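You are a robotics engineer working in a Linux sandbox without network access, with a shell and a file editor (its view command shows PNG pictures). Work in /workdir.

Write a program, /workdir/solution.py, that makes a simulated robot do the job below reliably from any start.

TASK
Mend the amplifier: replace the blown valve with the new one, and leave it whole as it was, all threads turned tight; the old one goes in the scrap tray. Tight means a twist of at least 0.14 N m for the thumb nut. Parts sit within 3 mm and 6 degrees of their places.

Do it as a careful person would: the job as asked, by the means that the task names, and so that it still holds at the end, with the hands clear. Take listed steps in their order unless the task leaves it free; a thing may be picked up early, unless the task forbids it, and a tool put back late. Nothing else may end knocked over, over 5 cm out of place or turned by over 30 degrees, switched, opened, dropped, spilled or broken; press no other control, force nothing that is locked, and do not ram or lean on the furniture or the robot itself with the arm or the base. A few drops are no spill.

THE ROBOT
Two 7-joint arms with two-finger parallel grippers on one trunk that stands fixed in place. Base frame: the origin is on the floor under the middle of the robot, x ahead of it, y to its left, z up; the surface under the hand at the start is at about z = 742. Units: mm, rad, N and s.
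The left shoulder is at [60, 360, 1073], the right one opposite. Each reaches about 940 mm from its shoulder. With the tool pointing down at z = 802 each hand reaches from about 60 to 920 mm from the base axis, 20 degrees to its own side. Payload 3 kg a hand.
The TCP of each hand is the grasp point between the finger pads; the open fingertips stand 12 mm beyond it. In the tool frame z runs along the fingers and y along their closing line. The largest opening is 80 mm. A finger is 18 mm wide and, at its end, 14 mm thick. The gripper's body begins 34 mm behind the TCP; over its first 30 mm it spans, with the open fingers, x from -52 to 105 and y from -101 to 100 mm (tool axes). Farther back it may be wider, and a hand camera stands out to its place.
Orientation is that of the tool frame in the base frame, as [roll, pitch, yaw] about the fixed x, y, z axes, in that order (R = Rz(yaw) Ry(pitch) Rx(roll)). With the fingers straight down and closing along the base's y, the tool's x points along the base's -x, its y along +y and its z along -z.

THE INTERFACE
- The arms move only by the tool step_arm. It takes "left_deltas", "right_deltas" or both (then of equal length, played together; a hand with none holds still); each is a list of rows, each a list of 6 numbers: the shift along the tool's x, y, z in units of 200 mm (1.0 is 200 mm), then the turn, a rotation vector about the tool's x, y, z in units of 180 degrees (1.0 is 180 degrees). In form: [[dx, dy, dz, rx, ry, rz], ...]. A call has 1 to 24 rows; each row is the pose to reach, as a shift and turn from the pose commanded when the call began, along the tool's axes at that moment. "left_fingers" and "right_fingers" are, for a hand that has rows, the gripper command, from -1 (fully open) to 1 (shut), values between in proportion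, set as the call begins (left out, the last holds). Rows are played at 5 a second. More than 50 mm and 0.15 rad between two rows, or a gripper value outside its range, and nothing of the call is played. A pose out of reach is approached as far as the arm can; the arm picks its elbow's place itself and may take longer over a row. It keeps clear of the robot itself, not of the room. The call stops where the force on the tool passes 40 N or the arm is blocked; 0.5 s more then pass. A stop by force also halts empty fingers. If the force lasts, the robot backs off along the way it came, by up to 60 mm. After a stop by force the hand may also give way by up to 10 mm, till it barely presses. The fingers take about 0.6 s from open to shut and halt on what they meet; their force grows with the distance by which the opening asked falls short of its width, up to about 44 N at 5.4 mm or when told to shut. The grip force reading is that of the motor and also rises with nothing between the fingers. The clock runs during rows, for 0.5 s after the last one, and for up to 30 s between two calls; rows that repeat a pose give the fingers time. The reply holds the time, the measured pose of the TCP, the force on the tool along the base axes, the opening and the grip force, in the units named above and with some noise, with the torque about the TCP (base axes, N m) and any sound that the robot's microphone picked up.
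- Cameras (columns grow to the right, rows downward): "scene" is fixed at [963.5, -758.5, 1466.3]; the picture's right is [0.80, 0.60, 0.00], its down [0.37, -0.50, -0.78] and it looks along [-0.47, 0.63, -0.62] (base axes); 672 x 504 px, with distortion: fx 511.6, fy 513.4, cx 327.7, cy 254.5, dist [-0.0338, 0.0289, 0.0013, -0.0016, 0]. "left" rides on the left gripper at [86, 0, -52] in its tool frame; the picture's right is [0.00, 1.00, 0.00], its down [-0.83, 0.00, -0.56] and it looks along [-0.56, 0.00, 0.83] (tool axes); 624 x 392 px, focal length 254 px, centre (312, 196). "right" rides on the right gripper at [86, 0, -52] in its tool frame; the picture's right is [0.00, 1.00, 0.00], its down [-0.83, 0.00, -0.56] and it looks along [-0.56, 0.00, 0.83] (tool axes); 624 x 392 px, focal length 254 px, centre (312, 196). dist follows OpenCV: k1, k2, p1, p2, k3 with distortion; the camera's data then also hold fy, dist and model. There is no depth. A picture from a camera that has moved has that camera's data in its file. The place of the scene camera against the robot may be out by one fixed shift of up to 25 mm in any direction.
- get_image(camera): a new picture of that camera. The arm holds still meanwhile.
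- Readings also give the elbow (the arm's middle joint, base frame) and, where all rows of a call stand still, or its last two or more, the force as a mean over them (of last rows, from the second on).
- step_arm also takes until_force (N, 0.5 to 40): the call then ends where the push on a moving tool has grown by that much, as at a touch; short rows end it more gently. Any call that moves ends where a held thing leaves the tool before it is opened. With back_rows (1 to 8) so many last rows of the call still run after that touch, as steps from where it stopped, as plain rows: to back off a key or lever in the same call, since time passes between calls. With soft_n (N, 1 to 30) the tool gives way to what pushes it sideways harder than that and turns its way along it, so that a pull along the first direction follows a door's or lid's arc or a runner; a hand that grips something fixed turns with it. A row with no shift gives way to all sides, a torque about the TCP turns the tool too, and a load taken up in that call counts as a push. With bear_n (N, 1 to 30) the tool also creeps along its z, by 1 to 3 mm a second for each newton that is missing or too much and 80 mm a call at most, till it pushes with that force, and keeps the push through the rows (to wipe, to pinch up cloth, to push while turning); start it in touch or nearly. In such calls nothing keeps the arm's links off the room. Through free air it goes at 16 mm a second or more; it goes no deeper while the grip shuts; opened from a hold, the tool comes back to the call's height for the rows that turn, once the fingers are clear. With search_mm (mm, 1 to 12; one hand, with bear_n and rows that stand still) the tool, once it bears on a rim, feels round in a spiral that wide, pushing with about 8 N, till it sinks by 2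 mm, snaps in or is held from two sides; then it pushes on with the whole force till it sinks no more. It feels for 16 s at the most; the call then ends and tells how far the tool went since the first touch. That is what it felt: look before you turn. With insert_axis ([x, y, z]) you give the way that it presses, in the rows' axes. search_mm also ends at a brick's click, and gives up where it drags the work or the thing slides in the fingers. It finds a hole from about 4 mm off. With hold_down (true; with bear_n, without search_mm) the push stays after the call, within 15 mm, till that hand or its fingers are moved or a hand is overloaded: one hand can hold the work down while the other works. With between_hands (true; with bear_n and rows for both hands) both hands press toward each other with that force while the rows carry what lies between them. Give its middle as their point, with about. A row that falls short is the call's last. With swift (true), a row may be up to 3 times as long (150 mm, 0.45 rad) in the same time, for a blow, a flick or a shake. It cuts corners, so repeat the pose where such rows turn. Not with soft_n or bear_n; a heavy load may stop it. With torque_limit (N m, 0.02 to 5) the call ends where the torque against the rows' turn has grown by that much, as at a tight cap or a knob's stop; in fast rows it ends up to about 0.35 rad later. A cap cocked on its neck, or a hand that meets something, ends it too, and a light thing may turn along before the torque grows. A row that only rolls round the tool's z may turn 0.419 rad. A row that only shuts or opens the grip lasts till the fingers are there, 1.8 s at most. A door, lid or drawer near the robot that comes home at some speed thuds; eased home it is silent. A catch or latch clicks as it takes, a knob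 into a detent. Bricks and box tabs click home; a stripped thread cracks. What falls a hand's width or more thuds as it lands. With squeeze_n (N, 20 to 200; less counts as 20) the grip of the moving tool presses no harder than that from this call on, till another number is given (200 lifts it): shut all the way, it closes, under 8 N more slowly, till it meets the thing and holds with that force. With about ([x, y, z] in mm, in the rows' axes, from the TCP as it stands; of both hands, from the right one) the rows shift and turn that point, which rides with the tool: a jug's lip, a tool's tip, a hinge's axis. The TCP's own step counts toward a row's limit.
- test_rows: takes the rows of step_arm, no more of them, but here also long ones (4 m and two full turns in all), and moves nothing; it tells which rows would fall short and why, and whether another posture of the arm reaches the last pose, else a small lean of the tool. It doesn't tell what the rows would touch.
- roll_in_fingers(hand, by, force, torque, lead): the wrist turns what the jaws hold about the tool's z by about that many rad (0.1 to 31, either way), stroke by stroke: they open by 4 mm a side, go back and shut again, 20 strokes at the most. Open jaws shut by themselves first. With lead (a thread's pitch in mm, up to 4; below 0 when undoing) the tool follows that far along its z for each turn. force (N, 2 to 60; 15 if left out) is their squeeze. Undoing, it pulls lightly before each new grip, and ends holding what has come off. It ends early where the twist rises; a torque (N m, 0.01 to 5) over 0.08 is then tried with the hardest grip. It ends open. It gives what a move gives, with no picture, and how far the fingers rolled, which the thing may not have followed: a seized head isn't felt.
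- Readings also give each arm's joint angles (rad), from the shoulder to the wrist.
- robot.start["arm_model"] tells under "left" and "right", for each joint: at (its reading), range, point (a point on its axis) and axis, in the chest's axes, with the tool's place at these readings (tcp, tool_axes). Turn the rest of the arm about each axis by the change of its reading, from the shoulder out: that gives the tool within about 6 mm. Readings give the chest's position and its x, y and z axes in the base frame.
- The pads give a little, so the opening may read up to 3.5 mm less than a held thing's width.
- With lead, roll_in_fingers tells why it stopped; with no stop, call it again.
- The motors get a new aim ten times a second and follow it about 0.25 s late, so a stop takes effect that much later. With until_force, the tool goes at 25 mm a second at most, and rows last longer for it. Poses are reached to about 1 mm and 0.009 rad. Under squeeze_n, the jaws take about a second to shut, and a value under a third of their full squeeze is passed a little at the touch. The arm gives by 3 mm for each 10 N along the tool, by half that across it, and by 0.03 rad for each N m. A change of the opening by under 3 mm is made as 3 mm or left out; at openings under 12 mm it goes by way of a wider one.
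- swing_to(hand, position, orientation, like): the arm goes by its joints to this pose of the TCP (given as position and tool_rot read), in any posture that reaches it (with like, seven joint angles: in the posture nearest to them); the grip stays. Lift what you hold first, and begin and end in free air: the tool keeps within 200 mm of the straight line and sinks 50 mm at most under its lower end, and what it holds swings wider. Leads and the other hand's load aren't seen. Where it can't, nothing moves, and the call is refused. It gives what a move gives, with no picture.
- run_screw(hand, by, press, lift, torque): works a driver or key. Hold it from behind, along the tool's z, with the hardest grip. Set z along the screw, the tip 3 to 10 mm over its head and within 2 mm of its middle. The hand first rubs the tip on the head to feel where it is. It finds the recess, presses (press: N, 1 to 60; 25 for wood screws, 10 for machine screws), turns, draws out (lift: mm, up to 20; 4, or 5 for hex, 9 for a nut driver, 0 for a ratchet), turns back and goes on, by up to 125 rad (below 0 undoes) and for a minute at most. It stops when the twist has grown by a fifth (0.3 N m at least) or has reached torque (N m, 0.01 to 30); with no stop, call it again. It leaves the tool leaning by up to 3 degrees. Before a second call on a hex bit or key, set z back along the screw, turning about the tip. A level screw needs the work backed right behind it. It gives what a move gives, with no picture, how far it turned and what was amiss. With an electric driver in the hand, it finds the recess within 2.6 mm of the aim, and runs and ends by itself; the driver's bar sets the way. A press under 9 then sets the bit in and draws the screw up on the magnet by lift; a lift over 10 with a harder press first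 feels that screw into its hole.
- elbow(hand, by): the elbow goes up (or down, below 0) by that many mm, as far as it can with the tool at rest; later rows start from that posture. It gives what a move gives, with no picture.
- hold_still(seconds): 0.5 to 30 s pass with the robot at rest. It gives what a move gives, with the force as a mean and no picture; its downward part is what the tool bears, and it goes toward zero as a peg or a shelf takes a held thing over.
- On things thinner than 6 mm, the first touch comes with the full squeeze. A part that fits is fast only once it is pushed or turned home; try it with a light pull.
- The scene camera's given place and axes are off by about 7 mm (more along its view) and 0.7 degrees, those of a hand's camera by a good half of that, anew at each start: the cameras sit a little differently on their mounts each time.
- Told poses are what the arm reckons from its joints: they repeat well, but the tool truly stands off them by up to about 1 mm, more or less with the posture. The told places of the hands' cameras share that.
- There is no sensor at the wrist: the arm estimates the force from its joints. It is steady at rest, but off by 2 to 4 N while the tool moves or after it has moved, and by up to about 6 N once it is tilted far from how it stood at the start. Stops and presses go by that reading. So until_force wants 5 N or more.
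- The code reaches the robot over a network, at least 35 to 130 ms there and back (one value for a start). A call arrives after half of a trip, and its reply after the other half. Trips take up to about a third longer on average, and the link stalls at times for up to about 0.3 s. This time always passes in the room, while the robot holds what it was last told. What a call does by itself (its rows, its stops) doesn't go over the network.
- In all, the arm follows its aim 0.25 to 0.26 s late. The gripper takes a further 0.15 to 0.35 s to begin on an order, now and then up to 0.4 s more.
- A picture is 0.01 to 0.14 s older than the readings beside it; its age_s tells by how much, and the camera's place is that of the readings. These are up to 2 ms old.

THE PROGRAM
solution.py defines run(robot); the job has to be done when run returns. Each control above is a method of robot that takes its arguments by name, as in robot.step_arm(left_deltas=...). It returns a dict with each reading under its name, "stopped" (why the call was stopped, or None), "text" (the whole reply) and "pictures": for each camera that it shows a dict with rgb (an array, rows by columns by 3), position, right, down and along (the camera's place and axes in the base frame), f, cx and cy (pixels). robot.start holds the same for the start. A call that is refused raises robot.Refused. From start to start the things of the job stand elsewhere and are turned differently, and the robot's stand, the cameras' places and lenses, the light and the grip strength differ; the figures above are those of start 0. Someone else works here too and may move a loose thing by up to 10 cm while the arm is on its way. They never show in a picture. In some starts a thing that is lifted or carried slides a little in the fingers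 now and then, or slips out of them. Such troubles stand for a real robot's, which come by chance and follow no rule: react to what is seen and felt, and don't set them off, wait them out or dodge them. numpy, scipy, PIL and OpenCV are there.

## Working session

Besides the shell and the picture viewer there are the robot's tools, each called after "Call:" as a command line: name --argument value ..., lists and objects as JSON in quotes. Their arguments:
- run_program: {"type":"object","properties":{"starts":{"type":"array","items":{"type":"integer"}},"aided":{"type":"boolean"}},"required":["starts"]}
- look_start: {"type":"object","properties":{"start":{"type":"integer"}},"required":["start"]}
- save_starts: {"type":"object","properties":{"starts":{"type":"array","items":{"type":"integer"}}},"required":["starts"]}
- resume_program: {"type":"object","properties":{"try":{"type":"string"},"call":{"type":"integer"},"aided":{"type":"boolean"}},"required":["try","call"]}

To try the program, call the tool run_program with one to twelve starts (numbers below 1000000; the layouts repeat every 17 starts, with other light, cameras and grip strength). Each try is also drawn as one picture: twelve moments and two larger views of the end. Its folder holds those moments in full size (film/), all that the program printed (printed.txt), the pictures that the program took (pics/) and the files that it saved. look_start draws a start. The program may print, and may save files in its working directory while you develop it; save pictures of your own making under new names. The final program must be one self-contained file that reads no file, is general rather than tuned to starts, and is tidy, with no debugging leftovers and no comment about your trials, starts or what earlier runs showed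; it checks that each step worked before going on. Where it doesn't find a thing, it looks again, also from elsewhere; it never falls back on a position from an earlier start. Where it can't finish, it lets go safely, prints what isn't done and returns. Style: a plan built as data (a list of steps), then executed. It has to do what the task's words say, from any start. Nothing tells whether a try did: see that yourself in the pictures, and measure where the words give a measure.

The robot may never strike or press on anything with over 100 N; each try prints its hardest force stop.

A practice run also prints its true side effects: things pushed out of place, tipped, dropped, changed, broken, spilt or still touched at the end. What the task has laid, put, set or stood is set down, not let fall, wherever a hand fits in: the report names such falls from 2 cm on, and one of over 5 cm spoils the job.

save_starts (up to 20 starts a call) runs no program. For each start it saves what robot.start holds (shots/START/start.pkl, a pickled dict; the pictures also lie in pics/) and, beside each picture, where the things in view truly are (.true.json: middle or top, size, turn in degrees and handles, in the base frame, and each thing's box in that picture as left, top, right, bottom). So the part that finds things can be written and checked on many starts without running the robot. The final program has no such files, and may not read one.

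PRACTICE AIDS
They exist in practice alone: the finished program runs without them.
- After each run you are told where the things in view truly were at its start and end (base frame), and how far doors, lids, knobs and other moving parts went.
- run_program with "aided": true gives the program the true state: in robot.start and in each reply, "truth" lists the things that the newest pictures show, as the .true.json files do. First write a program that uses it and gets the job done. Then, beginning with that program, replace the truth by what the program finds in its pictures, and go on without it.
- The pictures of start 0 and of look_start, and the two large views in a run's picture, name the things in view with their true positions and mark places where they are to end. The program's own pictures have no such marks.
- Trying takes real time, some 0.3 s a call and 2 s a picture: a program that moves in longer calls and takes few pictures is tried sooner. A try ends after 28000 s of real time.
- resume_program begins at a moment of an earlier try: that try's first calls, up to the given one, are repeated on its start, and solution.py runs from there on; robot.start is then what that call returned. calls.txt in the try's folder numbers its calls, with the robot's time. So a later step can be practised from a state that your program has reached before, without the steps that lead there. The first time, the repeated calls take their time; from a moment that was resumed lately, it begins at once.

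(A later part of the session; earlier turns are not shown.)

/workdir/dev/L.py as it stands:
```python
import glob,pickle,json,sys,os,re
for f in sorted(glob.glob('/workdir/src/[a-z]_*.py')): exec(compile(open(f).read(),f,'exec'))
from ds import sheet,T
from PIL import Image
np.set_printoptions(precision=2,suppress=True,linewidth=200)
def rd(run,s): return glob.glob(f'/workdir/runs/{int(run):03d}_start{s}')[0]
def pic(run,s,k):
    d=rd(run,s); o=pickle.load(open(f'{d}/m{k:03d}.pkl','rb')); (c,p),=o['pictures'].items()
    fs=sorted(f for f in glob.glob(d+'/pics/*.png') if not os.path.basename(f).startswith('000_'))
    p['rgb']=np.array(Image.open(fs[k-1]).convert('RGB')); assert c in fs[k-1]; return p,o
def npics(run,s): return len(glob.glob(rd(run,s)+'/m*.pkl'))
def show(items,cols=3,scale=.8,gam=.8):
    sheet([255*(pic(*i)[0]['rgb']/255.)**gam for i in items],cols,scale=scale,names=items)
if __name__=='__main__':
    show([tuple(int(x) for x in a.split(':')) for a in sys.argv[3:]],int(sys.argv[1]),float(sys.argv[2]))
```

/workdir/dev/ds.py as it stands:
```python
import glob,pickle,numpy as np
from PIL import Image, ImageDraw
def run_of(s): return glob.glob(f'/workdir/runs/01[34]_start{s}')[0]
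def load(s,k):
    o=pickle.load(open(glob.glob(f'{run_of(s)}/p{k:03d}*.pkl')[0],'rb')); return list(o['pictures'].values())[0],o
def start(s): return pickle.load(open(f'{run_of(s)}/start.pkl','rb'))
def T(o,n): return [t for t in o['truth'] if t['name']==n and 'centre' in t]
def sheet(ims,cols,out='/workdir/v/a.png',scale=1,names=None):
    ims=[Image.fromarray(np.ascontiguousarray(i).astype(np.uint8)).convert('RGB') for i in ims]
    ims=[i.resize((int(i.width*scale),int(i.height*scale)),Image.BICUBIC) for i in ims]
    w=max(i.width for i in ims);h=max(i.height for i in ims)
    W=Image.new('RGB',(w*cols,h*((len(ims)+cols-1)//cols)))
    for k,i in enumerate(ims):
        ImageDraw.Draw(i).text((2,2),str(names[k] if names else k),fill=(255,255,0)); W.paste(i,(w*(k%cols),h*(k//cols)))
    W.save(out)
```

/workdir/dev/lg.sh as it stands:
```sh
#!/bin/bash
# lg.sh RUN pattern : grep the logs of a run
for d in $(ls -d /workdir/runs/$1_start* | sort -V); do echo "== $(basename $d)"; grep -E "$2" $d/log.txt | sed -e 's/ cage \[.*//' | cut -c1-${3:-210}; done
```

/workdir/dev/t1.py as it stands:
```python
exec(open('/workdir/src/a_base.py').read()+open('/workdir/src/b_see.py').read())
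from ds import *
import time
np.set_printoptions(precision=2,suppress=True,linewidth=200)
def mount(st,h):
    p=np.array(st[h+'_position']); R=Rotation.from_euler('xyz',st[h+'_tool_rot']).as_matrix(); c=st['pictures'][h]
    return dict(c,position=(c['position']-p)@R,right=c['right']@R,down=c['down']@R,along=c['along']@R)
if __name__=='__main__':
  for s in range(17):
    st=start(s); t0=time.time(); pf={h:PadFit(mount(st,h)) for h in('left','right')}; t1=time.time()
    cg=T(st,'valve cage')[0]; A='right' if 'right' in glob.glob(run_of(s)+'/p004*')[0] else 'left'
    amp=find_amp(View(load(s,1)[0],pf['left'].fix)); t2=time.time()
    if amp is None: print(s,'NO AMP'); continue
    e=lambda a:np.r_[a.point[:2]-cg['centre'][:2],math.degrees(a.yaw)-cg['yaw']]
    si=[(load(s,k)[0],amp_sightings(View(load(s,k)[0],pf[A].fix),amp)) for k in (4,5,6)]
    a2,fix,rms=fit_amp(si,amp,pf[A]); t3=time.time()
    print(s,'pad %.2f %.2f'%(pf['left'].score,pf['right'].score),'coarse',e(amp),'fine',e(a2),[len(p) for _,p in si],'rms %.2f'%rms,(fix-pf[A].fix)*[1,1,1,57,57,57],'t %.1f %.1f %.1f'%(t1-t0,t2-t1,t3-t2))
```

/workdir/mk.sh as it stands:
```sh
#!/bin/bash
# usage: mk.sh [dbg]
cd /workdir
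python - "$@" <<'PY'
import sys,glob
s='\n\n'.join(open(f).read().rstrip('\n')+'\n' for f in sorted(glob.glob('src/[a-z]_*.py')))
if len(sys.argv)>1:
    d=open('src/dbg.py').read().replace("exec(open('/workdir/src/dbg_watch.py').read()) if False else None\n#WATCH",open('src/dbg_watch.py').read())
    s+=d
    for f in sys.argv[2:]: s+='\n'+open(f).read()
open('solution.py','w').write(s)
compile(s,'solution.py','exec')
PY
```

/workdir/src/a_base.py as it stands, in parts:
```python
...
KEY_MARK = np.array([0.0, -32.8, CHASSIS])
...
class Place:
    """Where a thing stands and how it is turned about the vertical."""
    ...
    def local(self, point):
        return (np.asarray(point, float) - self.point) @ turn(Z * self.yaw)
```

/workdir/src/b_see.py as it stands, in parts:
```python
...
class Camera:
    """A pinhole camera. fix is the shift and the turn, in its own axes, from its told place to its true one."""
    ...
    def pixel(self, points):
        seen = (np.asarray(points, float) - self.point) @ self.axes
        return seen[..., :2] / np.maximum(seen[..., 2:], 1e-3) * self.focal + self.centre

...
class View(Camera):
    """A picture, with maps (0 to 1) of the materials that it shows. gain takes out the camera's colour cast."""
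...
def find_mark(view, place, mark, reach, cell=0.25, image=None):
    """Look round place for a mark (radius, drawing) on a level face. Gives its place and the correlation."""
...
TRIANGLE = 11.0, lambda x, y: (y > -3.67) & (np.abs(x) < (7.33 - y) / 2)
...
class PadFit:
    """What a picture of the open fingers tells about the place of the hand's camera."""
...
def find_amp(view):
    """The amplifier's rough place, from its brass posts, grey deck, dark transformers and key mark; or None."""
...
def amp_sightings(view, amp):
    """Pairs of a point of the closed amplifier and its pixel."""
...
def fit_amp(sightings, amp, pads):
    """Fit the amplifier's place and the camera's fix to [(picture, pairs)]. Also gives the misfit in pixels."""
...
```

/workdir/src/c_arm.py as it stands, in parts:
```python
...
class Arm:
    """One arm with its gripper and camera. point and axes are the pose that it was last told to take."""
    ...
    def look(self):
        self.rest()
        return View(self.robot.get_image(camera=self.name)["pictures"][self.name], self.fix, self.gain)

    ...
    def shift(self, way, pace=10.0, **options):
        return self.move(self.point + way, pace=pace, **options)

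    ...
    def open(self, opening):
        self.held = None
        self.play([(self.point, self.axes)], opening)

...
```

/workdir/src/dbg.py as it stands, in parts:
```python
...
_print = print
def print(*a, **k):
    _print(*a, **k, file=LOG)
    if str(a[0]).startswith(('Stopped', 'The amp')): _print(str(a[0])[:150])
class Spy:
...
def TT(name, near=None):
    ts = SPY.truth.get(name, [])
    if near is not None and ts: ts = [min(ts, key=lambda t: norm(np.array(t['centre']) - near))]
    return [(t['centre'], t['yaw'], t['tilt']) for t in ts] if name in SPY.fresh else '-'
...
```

View /workdir/v/a.png

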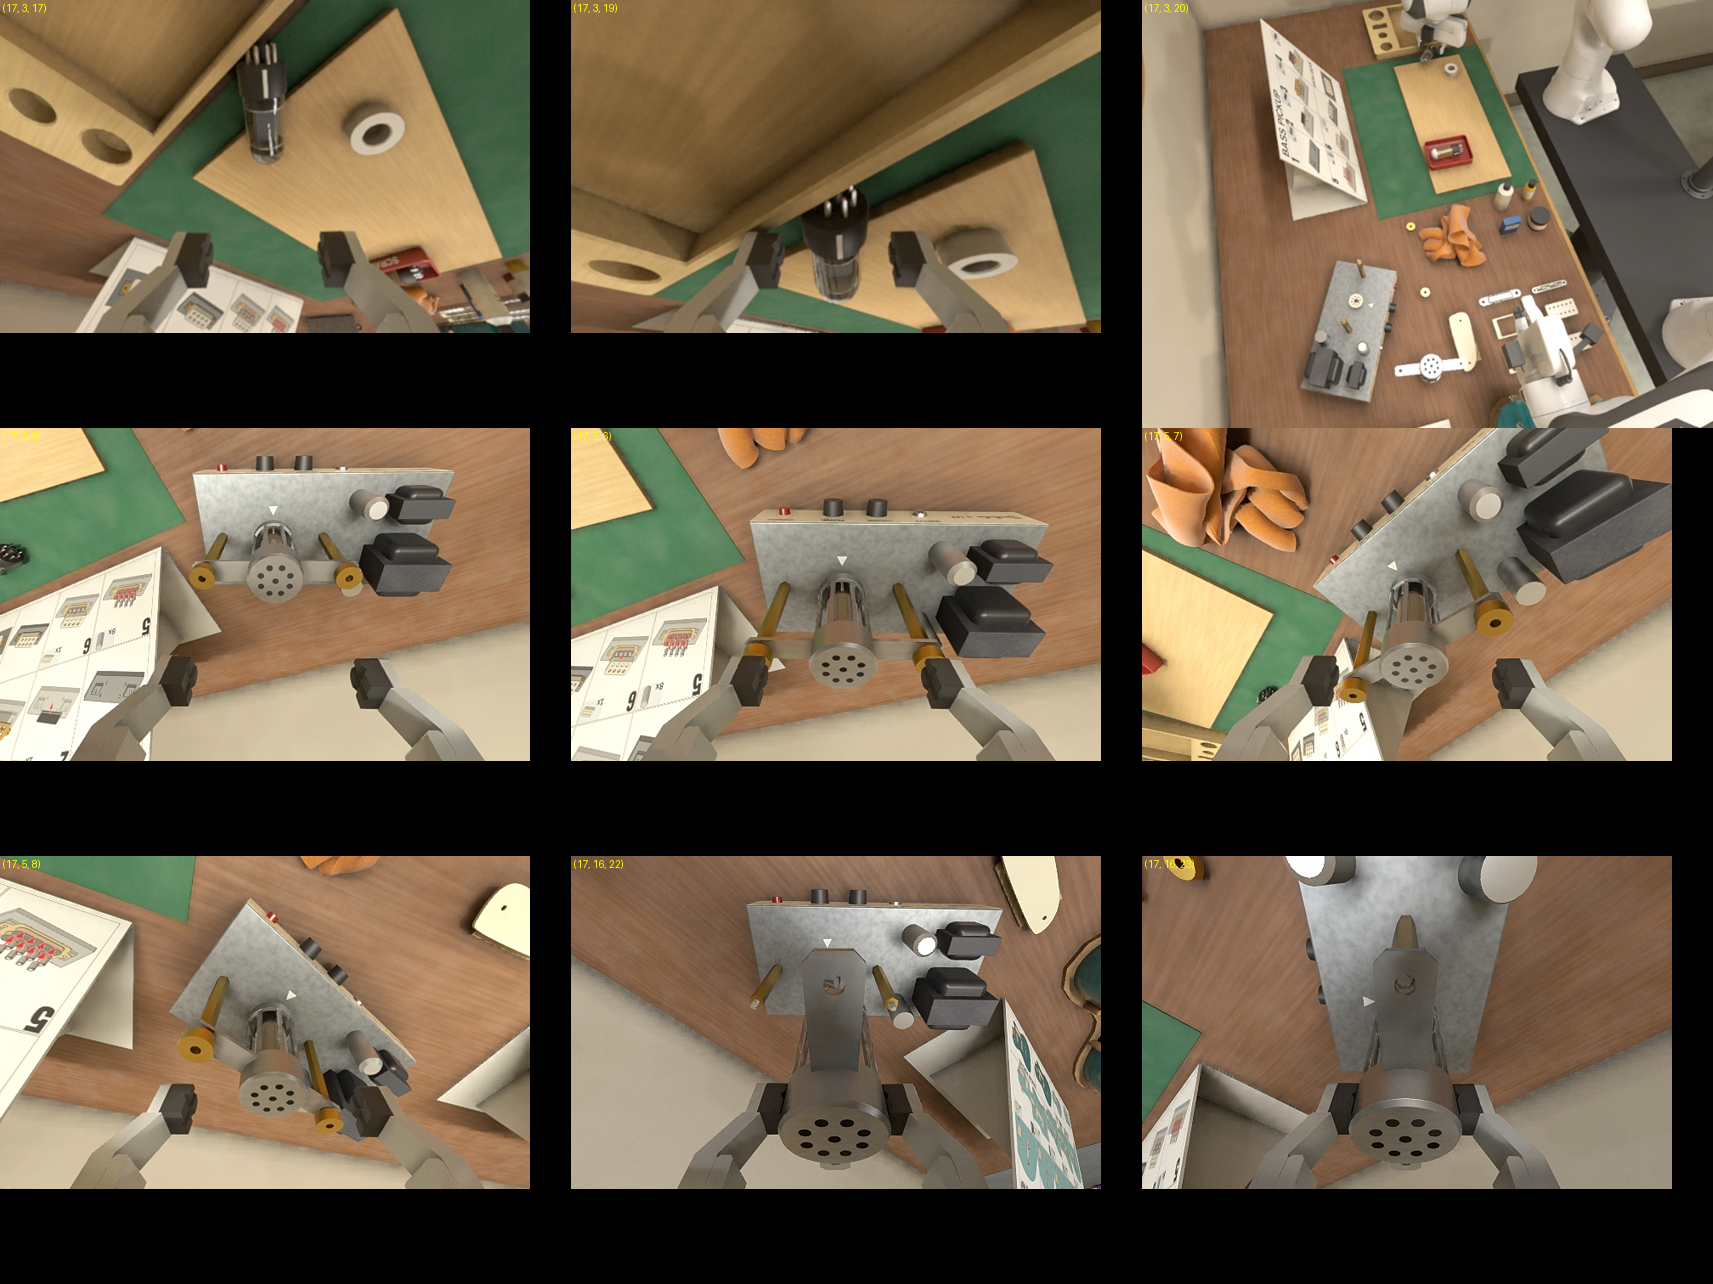

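```bash
cd /workdir/dev && cat >> L.py <<'EOF'
def pads_of(run,s,h):
    d=rd(run,s); j=json.load(open(f'{d}/pics/000_{h}.json')); j={k:(np.array(v) if isinstance(v,list) else v) for k,v in j.items()}
    j['rgb']=np.array(Image.open(f'{d}/pics/000_{h}.png').convert('RGB'))
    st=pickle.load(open(d+'/start.pkl','rb')) if os.path.exists(d+'/start.pkl') else __import__('ds').start(s)
    p=np.array(st[h+'_position']); R=Rotation.from_euler('xyz',st[h+'_tool_rot']).as_matrix()
    return PadFit(dict(j,position=(j['position']-p)@R,right=j['right']@R,down=j['down']@R,along=j['along']@R))
EOF
cat > t5.py <<'EOF'
from L import *
pf=pads_of(17,5,'left'); print(pf.score,pf.fix*[1,1,1,57,57,57])
v=View(pic(17,5,5)[0],pf.fix); amp=find_amp(v); print(amp.point,math.degrees(amp.yaw))
si=[(pic(17,5,k)[0],amp_sightings(View(pic(17,5,k)[0],pf.fix),amp)) for k in(6,7,8)]
a,fix,rms=fit_amp(si,amp,pf); print(a.point,math.degrees(a.yaw),fix*[1,1,1,57,57,57],rms)
for d,pairs in si:
    print(d.get('age_s'),(Camera(d,fix).pixel(a([p for p,_ in pairs]))-[q for _,q in pairs]).T)
v=View(pic(17,5,9)[0],fix); m,l=find_mark(v,Place(a(KEY_MARK),a.yaw),TRIANGLE,8); print(a.local(m.point),l)
EOF
python t5.py; cd ..; dev/lg.sh 017 "fit_amp"
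```

```text
0.55096895 [-4.42 -0.31 -8.6   0.04 -0.17 -0.72]
[735.87  -1.48   0.  ] -111.50000000000001
[734.24  -1.41   0.  ] -111.86755917423096 [-4.1   2.36 -9.8   1.71 -0.32 -0.43] 0.8315103928541362
0.049 [[ 0.09  0.25  0.18  0.07 -0.09 -0.14 -0.08  0.11  0.27  0.35]
 [-0.1   0.06  0.26  0.28  0.09 -0.16 -0.38 -0.42 -0.25  3.1 ]]
0.046 [[ 0.09  0.18  0.1  -0.21 -0.24 -0.13  0.1   0.24  0.32  0.68 -1.83  0.17]
 [-0.6  -0.24 -0.3  -0.47 -0.75 -0.89 -0.91 -0.69 -0.41  1.08 -1.31  2.66]]
0.035 [[-0.5  -0.26 -0.27 -0.37 -0.47 -0.52 -0.66 -0.65 -0.43  1.12 -0.16  0.15]
 [-0.18 -0.39 -0.13  0.21  0.32  0.09 -0.22 -0.58 -0.62 -1.06  1.88  3.1 ]]
[ -0.47 -37.19 795.5 ] 0.9139512777328491
== 017_start0
    [27 p8] fit_amp: <[796.6 123.6   0. ] -59.2> rms 0.29 n [10, 12, 12] truth [([798.0, 124.0, 856.0], -59.0, 0)]
== 017_start1
    [26 p8] fit_amp: <[772.9 111.2   0. ] -78.1> rms 0.15 n [10, 12, 12] truth [([774.0, 111.0, 856.0], -78.0, 0)]
== 017_start2
    [27 p8] fit_amp: <[729.5 -13.2   0. ] -124.1> rms 0.25 n [10, 12, 12] truth [([730.0, -13.0, 856.0], -125.0, 0)]
== 017_start3
    [27 p8] fit_amp: <[778.   94.5   0. ] -115.8> rms 0.47 n [10, 12, 12] truth [([777.0, 95.0, 856.0], -116.0, 0)]
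== 017_start4
    [27 p8] fit_amp: <[799.8 114.2   0. ] -79.7> rms 0.21 n [10, 12, 12] truth [([801.0, 114.0, 856.0], -80.0, 0)]
== 017_start5
    [27 p8] fit_amp: <[734.2  -1.4   0. ] -111.9> rms 0.83 n [10, 12, 12] truth [([735.0, -1.0, 856.0], -111.0, 0)]
== 017_start6
    [26 p8] fit_amp: <[774.  161.5   0. ] -82.5> rms 0.37 n [10, 12, 12] truth [([774.0, 161.0, 856.0], -82.0, 0)]
== 017_start7
    [29 p8] fit_amp: <[ 777.7 -159.     0. ] -107.6> rms 0.27 n [10, 12, 12] truth [([778.0, -159.0, 856.0], -107.0, 0)]
== 017_start16
    [28 p8] fit_amp: <[857.6 277.8   0. ] -43.4> rms 0.26 n [10, 12, 11] truth [([858.0, 277.0, 856.0], -44.0, 0)]
```

```bash
cd /workdir/dev && cat ../runs/017_start5/pics/000_left.json; echo; python t1.py; python - <<'EOF'
import json,glob
for f in sorted(glob.glob('/workdir/shots/*/pics/*_left.json'))+sorted(glob.glob('/workdir/shots/*/pics/*_right.json')):
    j=json.load(open(f)); print(f.split('/')[3],j['f'],j['cx'],j['cy'],j.get('dist'),end=' | ')
EOF
```

```text
{"position": [406.9, 149.2, 1207.5], "right": [-0.001, 1.0, 0.0039], "down": [0.8225, -0.0014, 0.5687], "along": [0.5687, 0.0038, -0.8225], "f": 253.5, "cx": 312.0, "cy": 196.0, "age_s": 0.034}
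0 pad 0.60 0.60 coarse [-2.09 -0.5   0.5 ] fine [-1.31 -0.65 -0.45] [10, 12, 12] rms 0.37 [ 1.2  -0.04  0.04  0.   -0.59  0.45] t 0.3 0.1 0.2
1 pad 0.60 0.60 coarse [ 0.34  1.86 -0.  ] fine [-1.01  0.01 -0.24] [10, 12, 12] rms 0.18 [ 1.09  0.3   0.05  0.09 -0.49  0.27] t 0.3 0.1 0.2
2 pad 0.60 0.60 coarse [ 0.73 -0.88  0.5 ] fine [-0.57 -0.34  0.76] [10, 12, 12] rms 0.23 [-0.64  0.57 -0.1   0.36  0.32 -0.2 ] t 0.3 0.1 0.2
3 pad 0.60 0.60 coarse [-2.55 -2.76 -0.  ] fine [ 0.9  -0.36  0.22] [10, 12, 12] rms 0.44 [-0.22 -1.14  1.09 -0.95  0.06  0.11] t 0.3 0.1 0.2
4 pad 0.60 0.60 coarse [-0.68  0.23  0.  ] fine [-1.08  0.19  0.35] [10, 12, 12] rms 0.30 [-0.12  0.55 -0.34  0.45  0.07 -0.08] t 0.3 0.1 0.2
5 pad 0.55 0.60 coarse [ 0.21 -1.88 -1.  ] fine [-0.7  -0.51 -0.81] [10, 12, 12] rms 0.83 [-0.05  2.51 -1.03  1.54  0.01  0.16] t 0.3 0.1 0.3
6 pad 0.60 0.60 coarse [-0.52 -1.11 -1.  ] fine [ 0.11  0.28 -0.62] [10, 12, 12] rms 0.39 [-0.11 -0.38  0.63 -0.45  0.02  0.1 ] t 0.3 0.1 0.2
7 pad 0.60 0.57 coarse [-2.67  0.28  0.5 ] fine [-0.31  0.18 -0.47] [10, 12, 12] rms 0.49 [ 1.29  0.22  0.27 -0.05 -0.6   0.41] t 0.3 0.1 0.3
8 pad 0.60 0.60 coarse [-0.93 -1.35  0.5 ] fine [-0.17 -1.31 -0.59] [10, 12, 12] rms 0.56 [ 1.   -0.5   0.49 -0.43 -0.54  0.47] t 0.3 0.1 0.2
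9 pad 0.60 0.60 coarse [ 1.09 -1.5  -0.  ] fine [-1.3  -0.17  0.  ] [10, 12, 12] rms 0.24 [-0.25 -0.27  0.22 -0.15  0.1  -0.02] t 0.3 0.1 0.2
10 pad 0.59 0.60 coarse [-0.07 -0.61 -0.5 ] fine [ 1.44 -0.9  -0.05] [10, 12, 12] rms 0.53 [-0.26  0.88  0.13  0.45  0.13 -0.08] t 0.3 0.1 0.2
11 pad 0.59 0.59 coarse [-2.57 -0.47  0.5 ] fine [-0.24 -1.15  0.02] [10, 12, 12] rms 0.19 [-0.23  0.49  0.23  0.2   0.09  0.02] t 0.3 0.2 0.2
12 pad 0.60 0.60 coarse [-1.25 -1.7  -0.5 ] fine [ 0.12  0.44 -0.05] [10, 12, 12] rms 0.23 [ 0.67  0.87 -0.08  0.47 -0.27  0.09] t 0.3 0.1 0.3
13 pad 0.60 0.60 coarse [-3.23  0.45  0.  ] fine [-0.84 -0.54 -0.16] [10, 12, 12] rms 0.25 [-0.4   0.17 -0.    0.07  0.23 -0.18] t 0.3 0.1 0.3
14 pad 0.60 0.60 coarse [ 1.15  0.93 -0.5 ] fine [ 0.68  0.74 -0.24] [10, 12, 12] rms 0.31 [-0.63  0.81  0.36  0.25  0.31 -0.23] t 0.3 0.1 0.2
15 pad 0.60 0.60 coarse [-2.09  1.26  0.5 ] fine [-0.67  0.7   0.86] [10, 12, 12] rms 0.28 [-0.04 -0.14  0.12 -0.08  0.07 -0.15] t 0.3 0.1 0.2
16 pad 0.60 0.60 coarse [0.65 0.01 0.  ] fine [1.03 1.4  0.1 ] [10, 12, 11] rms 0.67 [-0.04 -0.29  0.61 -0.3   0.01  0.05] t 0.3 0.1 0.3
0 253.5 312.0 196.0 None | 1 253.5 312.0 196.0 None | 10 253.5 312.0 196.0 None | 11 253.5 312.0 196.0 None | 12 253.5 312.0 196.0 None | 13 253.5 312.0 196.0 None | 14 253.5 312.0 196.0 None | 15 253.5 312.0 196.0 None | 16 253.5 312.0 196.0 None | 17 253.5 312.0 196.0 None | 2 253.5 312.0 196.0 None | 3 253.5 312.0 196.0 None | 33 253.5 312.0 196.0 None | 34 253.5 312.0 196.0 None | 4 253.5 312.0 196.0 None | 5 253.5 312.0 196.0 None | 50 253.5 312.0 196.0 None | 6 253.5 312.0 196.0 None | 7 253.5 312.0 196.0 None | 8 253.5 312.0 196.0 None | 9 253.5 312.0 196.0 None | 0 253.5 312.0 196.0 None | 1 253.5 312.0 196.0 None | 10 253.5 312.0 196.0 None | 11 253.5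 312.0 196.0 None | 12 253.5 312.0 196.0 None | 13 253.5 312.0 196.0 None | 14 253.5 312.0 196.0 None | 15 253.5 312.0 196.0 None | 16 253.5 312.0 196.0 None | 17 253.5 312.0 196.0 None | 2 253.5 312.0 196.0 None | 3 253.5 312.0 196.0 None | 33 253.5 312.0 196.0 None | 34 253.5 312.0 196.0 None | 4 253.5 312.0 196.0 None | 5 253.5 312.0 196.0 None | 50 253.5 312.0 196.0 None | 6 253.5 312.0 196.0 None | 7 253.5 312.0 196.0 None | 8 253.5 312.0 196.0 None | 9 253.5 312.0 196.0 None | 
```

```bash
cd /workdir/dev && cat > t6.py <<'EOF'
from t1 import *
import os
cache='/workdir/dev/sight.pkl'
D={}
for s in range(17):
    st=start(s); A='right' if 'right' in glob.glob(run_of(s)+'/p004*')[0] else 'left'
    pf={h:PadFit(mount(st,h)) for h in('left','right')}
    amp=find_amp(View(load(s,1)[0],pf['left'].fix))
    si=[(load(s,k)[0],amp_sightings(View(load(s,k)[0],pf[A].fix),amp)) for k in (4,5,6)]
    D[s]=(si,amp,pf[A],T(st,'valve cage')[0],T(st,'thumb nut'))
def run(extra,sig):
    out=[]
    for s,(si,amp,pads,cg,nuts) in D.items():
        def cam(data,x):
            c=Camera(data,x[:6]); e=dict(zip(extra,x[9:])); c.focal=c.focal*(1+e.get('f',0)); c.centre=c.centre+[e.get('cx',0),e.get('cy',0)]
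            def px(p):
                q=(p-c.point)@c.axes; u=q[:,:2]/q[:,2:]; u=u*(1+e.get('k',0)*(u**2).sum(1,keepdims=True)); return u*c.focal+c.centre
            return px
        def mis(x):
            pl=Place([x[6],x[7],dict(zip(extra,x[9:])).get('z',0)],x[8])
            off=np.concatenate([cam(d,x)(pl([p for p,_ in pr]))-[q for _,q in pr] for d,pr in si]).ravel()
            po=((cam(pads.mount,x)(pads.points)-pads.pixels)*pads.across).sum(1)*pads.clear
            return np.r_[off/.4,po/1.2,x[:6]/[4,4,4,.006,.006,.006],x[9:]/sig]
        f=least_squares(mis,np.r_[pads.fix,amp.point[:2],amp.yaw,np.zeros(len(extra))],loss='soft_l1',x_scale='jac')
        n=2*sum(len(p) for _,p in si); c=np.mean([cg['centre']]+[t['centre'] for t in nuts],0)
        out.append(np.r_[.4*np.sqrt(np.mean(f.fun[:n]**2)),1.2*np.sqrt(np.mean(f.fun[n:n+48]**2)),f.x[6:8]-c[:2],math.degrees(f.x[8])-cg['yaw'],f.x[:6]*[1,1,1,57,57,57],f.x[9:]/sig])
    out=np.array(out); print(extra,np.sqrt((out**2).mean(0))); return out
run([],np.ones(0))
print(run(['f'],np.array([.02])))
run(['z'],np.array([2.]))
run(['cx','cy'],np.array([3.,3]))
run(['k'],np.array([.02]))
run(['f','k'],np.array([.02,.02]))
run(['f','z'],np.array([.02,1]))
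print(run(['f','cx','cy'],np.array([.02,3,3])))
EOF
python t6.py
```

```text
[] [0.42 0.68 0.81 0.65 0.45 3.15 3.02 4.96 0.55 0.31 0.36]
['f'] [0.37 0.64 0.82 0.66 0.46 3.14 2.99 5.87 0.38 0.31 0.36 0.77]
[[  0.37   0.8   -1.31  -0.65  -0.45   6.18  -2.18   2.     0.15  -0.42   0.51   0.07]
 [  0.17   0.47  -0.68  -0.32  -0.24  -5.21  -0.73  -7.09   0.16  -0.62   0.29   0.08]
 [  0.19   0.35  -0.56  -0.33   0.77   2.35   1.71   0.98   0.29   0.44  -0.16   0.59]
 [  0.43   0.93   0.55  -0.35   0.27  -5.11  -3.24   0.3   -0.8    0.13   0.1   -0.43]
 [  0.26   0.43  -1.08   0.19   0.37  -1.04  -1.29   3.87   0.41   0.02  -0.29   0.55]
 [  0.59   0.85  -0.72  -0.99  -0.87  -4.29   0.93 -14.2    0.87  -0.24  -0.52   2.33]
 [  0.39   0.76   0.44  -0.06  -0.62  -1.08   0.73  -2.42  -0.44   0.05   0.01  -0.22]
 [  0.49   0.65  -0.32  -0.15  -0.46   1.99   3.62   0.31  -0.08  -0.58   0.5   -0.08]
 [  0.57   1.1   -0.5   -1.31  -0.56  -2.86  -0.24   0.32  -0.35  -0.41   0.77  -0.2 ]
 [  0.23   0.46  -0.97  -0.16  -0.01   3.17  -5.5    1.68   0.13   0.02  -0.31   0.29]
 [  0.24   0.33   1.46  -0.89  -0.07  -0.7   -2.41  -4.27   0.12   0.2    0.03   1.57]
 [  0.16   0.39   0.09  -0.82   0.    -3.01   7.3   -5.56   0.07   0.04   0.03   0.47]
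 [  0.18   0.26   0.13   0.43  -0.02  -2.09   0.58  -4.81   0.39  -0.44   0.08   0.6 ]
 [  0.25   0.57  -0.84  -0.2   -0.16  -2.42   1.89   8.68   0.31   0.16  -0.16  -0.06]
 [  0.29   0.73   0.34   0.73  -0.21  -2.76   4.84  -9.44   0.04   0.11  -0.65   0.42]
 [  0.28   0.51  -0.66   0.7    0.86  -0.3   -0.19   0.64   0.     0.02  -0.15   0.08]
 [  0.65   0.47   1.39   1.05   0.04  -0.4   -0.68  -8.23  -0.43  -0.1   -0.26   0.55]]
['z'] [0.34 0.6  0.83 0.67 0.45 3.15 2.99 4.88 0.21 0.3  0.36 0.35]
['cx', 'cy'] [0.41 0.55 0.81 0.73 0.35 3.18 3.08 4.86 0.2  0.3  0.24 0.7  1.21]
['k'] [0.36 0.66 0.83 0.66 0.42 3.2  3.01 4.61 0.45 0.3  0.4  1.23]
['f', 'k'] [0.35 0.62 0.83 0.67 0.43 3.18 3.01 5.23 0.42 0.3  0.38 0.47 0.97]
['f', 'z'] [0.32 0.52 0.85 0.67 0.45 3.16 3.01 5.81 0.2  0.3  0.36 0.75 0.91]
['f', 'cx', 'cy'] [0.35 0.51 0.81 0.73 0.39 3.16 3.02 5.7  0.26 0.3  0.24 0.74 0.69 1.06]
[[  0.34   0.55  -1.2   -0.86  -0.14   5.68  -2.14   2.03  -0.04   0.4    0.1    0.07   1.29   0.38]
 [  0.18   0.41  -0.66  -0.38  -0.04  -5.65  -0.68  -6.95   0.21  -0.12   0.07   0.04   0.64  -0.06]
 [  0.17   0.3   -0.55  -0.27   0.61   2.68   1.89   1.35  -0.03   0.06  -0.     0.55  -0.48   0.61]
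 [  0.42   0.71   0.59  -0.45   0.33  -5.19  -3.76  -0.75   0.3    0.35   0.    -0.38   0.36  -1.99]
 [  0.24   0.4   -1.13   0.19   0.33  -0.97  -1.04   4.43  -0.17  -0.04  -0.25   0.52  -0.08   1.07]
 [  0.51   0.72  -0.83  -1.01  -0.89  -4.37   1.56 -12.5   -0.86  -0.03  -0.63   2.2    0.35   3.11]
 [  0.37   0.66   0.49  -0.12  -0.58  -1.16   0.42  -3.03   0.19   0.23  -0.07  -0.17   0.29  -1.15]
 [  0.5    0.48  -0.32  -0.26  -0.17   1.44   3.42  -0.02   0.21   0.05   0.21  -0.05   0.81  -0.56]
 [  0.53   0.62  -0.32  -1.67  -0.04  -3.63  -0.3   -0.15   0.13   0.9    0.14  -0.13   2.03  -0.77]
 [  0.23   0.47  -0.97  -0.17  -0.02   3.19  -5.44   1.79   0.02   0.01  -0.3    0.29  -0.02   0.19]
 [  0.22   0.36   1.44  -0.88  -0.12  -0.6   -2.3   -4.08  -0.09   0.09   0.08   1.57  -0.15   0.4 ]
 [  0.15   0.4    0.08  -0.83   0.02  -3.03   7.36  -5.46  -0.03   0.08   0.02   0.46   0.04   0.18]
 [  0.17   0.28   0.1    0.43   0.02  -2.17   0.75  -4.47   0.02  -0.37   0.05   0.59   0.08   0.67]
 [  0.23   0.47  -0.77  -0.12  -0.32  -2.09   1.85   8.66   0.33  -0.25   0.03  -0.07  -0.57  -0.06]
 [  0.29   0.67   0.35   0.78  -0.36  -2.48   4.75  -9.63   0.14  -0.26  -0.49   0.45  -0.49  -0.21]
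 [  0.28   0.45  -0.67   0.75   0.77  -0.14  -0.17   0.68  -0.03  -0.23  -0.04   0.07  -0.38   0.07]
 [  0.65   0.42   1.41   1.08   0.1   -0.46  -0.92  -8.64   0.04  -0.05  -0.28   0.56   0.04  -0.88]]
```

```bash
cd /workdir && sed -n 236,248p runs/017_start0/calls.txt; cat > dev/x1.py <<'EOF'
def run(robot):
    global SPY
    SPY = Spy(robot); Arm.fit_pads = lambda s, p: type('P', (), dict(fix=np.zeros(6)))
    SPY.start = dict(robot.start, pictures=dict(left=None, right=None))
    if 'arm_model' not in SPY.start: SPY.start['arm_model'] = {h: dict(point=[[0,0,0],[60,360*s,0]], range=[[-3.648,2.077]]*7) for h,s in (('left',1),('right',-1))}
    a = Arm(SPY, 'left')
    for k in range(8):
        a.look(); _print(st(a), TT('thumb nut', a.point))
        try: a.shift(Z*2)
        except Trouble as e: _print(e)
EOF
./mk.sh dbg dev/x1.py
```

```text
236 403.6 s get_image
```

Call:
resume_program --try "017_start0" --call 232 --aided true

```text
start 0: the program ran to its end; ended at 418 s after 24 calls; force stops 0; side effects: none; picture: runs/018_start0/film.png
truly, at the start (base frame, mm): valve amplifier middle [765.0, 165.0, 817.0], turned -59.0 degrees; valve cage middle [798.0, 124.0, 856.0], turned -59.0 degrees; new valve middle [465.0, -335.0, 765.0], turned -154.0 degrees; thumb nut middle [766.0, 177.0, 893.0], turned -59.0 degrees; thumb nut middle [830.0, 71.0, 893.0], turned -59.0 degrees; blown valve middle [798.0, 124.0, 842.0], turned -59.0 degrees; scrap tray top [523.0, -465.0, 754.0], turned 107.0 degrees; finger guard middle [566.0, 229.0, 755.0], turned -90.0 degrees; plywood job board middle [469.0, -378.0, 754.0], turned -94.0 degrees; guard rest middle [567.0, 230.0, 747.0], turned -90.0 degrees; polish bottle middle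 [370.0, -80.0, 792.0], turned -90.0 degrees; tailpiece middle [457.0, 155.0, 747.0], turned -90.0 degrees; scrap tray middle [523.0, -465.0, 762.0], turned 107.0 degrees; pickup ring middle [447.0, 221.0, 744.0], turned -90.0 degrees; pickup ring middle [447.0, 297.0, 744.0], turned -90.0 degrees; leaflet middle [799.0, -380.0, 873.0], turned -90.0 degrees
truly, at the end (base frame, mm): valve amplifier middle [765.0, 164.0, 817.0], turned -59.0 degrees; valve cage middle [797.0, 123.0, 856.0], turned -59.0 degrees; new valve middle [465.0, -335.0, 765.0], turned -154.0 degrees; thumb nut middle [765.0, 176.0, 899.0], turned -52.0 degrees; thumb nut middle [639.0, 37.0, 746.0], turned -34.0 degrees; blown valve middle [797.0, 123.0, 842.0], turned -59.0 degrees; scrap tray top [523.0, -465.0, 754.0], turned 107.0 degrees; finger guard middle [566.0, 229.0, 755.0], turned -90.0 degrees; guard rest middle [567.0, 230.0, 747.0], turned -90.0 degrees; orange duster middle [520.0, -18.0, 762.0], its own corners [[569.0, 14.0, 741.0], [595.0, -58.0, 743.0], [475.0, 12.0, 771.0], [455.0, 55.0, 741.0]], 20% lying open; tailpiece middle [457.0, 155.0, 747.0], turned -90.0 degrees; pickup ring middle [447.0, 221.0, 744.0], turned -90.0 degrees; scrap tray middle [523.0, -465.0, 762.0], turned 107.0 degrees; plywood job board middle [469.0, -378.0, 754.0], turned -94.0 degrees; pickup ring middle [447.0, 297.0, 744.0], turned -90.0 degrees
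l [766.1 176.5 910.8] d[-0.1 -0.2  0. ] F[-0.1, -1.3, -0.3] w20.4/25.3 [([767.0, 177.0, 903.0], -47.0, 0)]
l [766.  176.6 912.7] d[-0.2 -0.1 -0.1] F[0.5, 0.1, -1.1] w20.4/24.7 [([766.0, 177.0, 905.0], -47.0, 0)]
l [766.1 176.5 914.7] d[-0.1 -0.2 -0.1] F[0.6, -0.3, -1.3] w20.4/24.8 [([766.0, 177.0, 907.0], -47.0, 0)]
l [766.3 176.5 917.1] d[ 0.1 -0.2  0.3] F[-0.1, -0.1, -1.2] w20.4/24.8 [([766.0, 177.0, 909.0], -47.0, 0)]
l [766.2 176.5 918.9] d[ 0.  -0.2  0.1] F[0.5, 0.4, -2.1] w20.4/24.3 [([766.0, 177.0, 911.0], -47.0, 0)]
l [766.1 176.5 920.8] d[-0.1 -0.2  0. ] F[-0.3, 0.2, -1.4] w20.4/25.0 [([766.0, 177.0, 913.0], -47.0, 0)]
l [766.1 176.8 922.9] d[-0.1  0.1  0.1] F[-0.4, 1.0, -0.7] w20.4/24.8 [([766.0, 177.0, 915.0], -47.0, 0)]
l [766.  176.7 925.1] d[-0.2  0.   0.3] F[-0.5, 0.0, -1.6] w20.4/25.2 [([766.0, 177.0, 917.0], -47.0, 0)]
```

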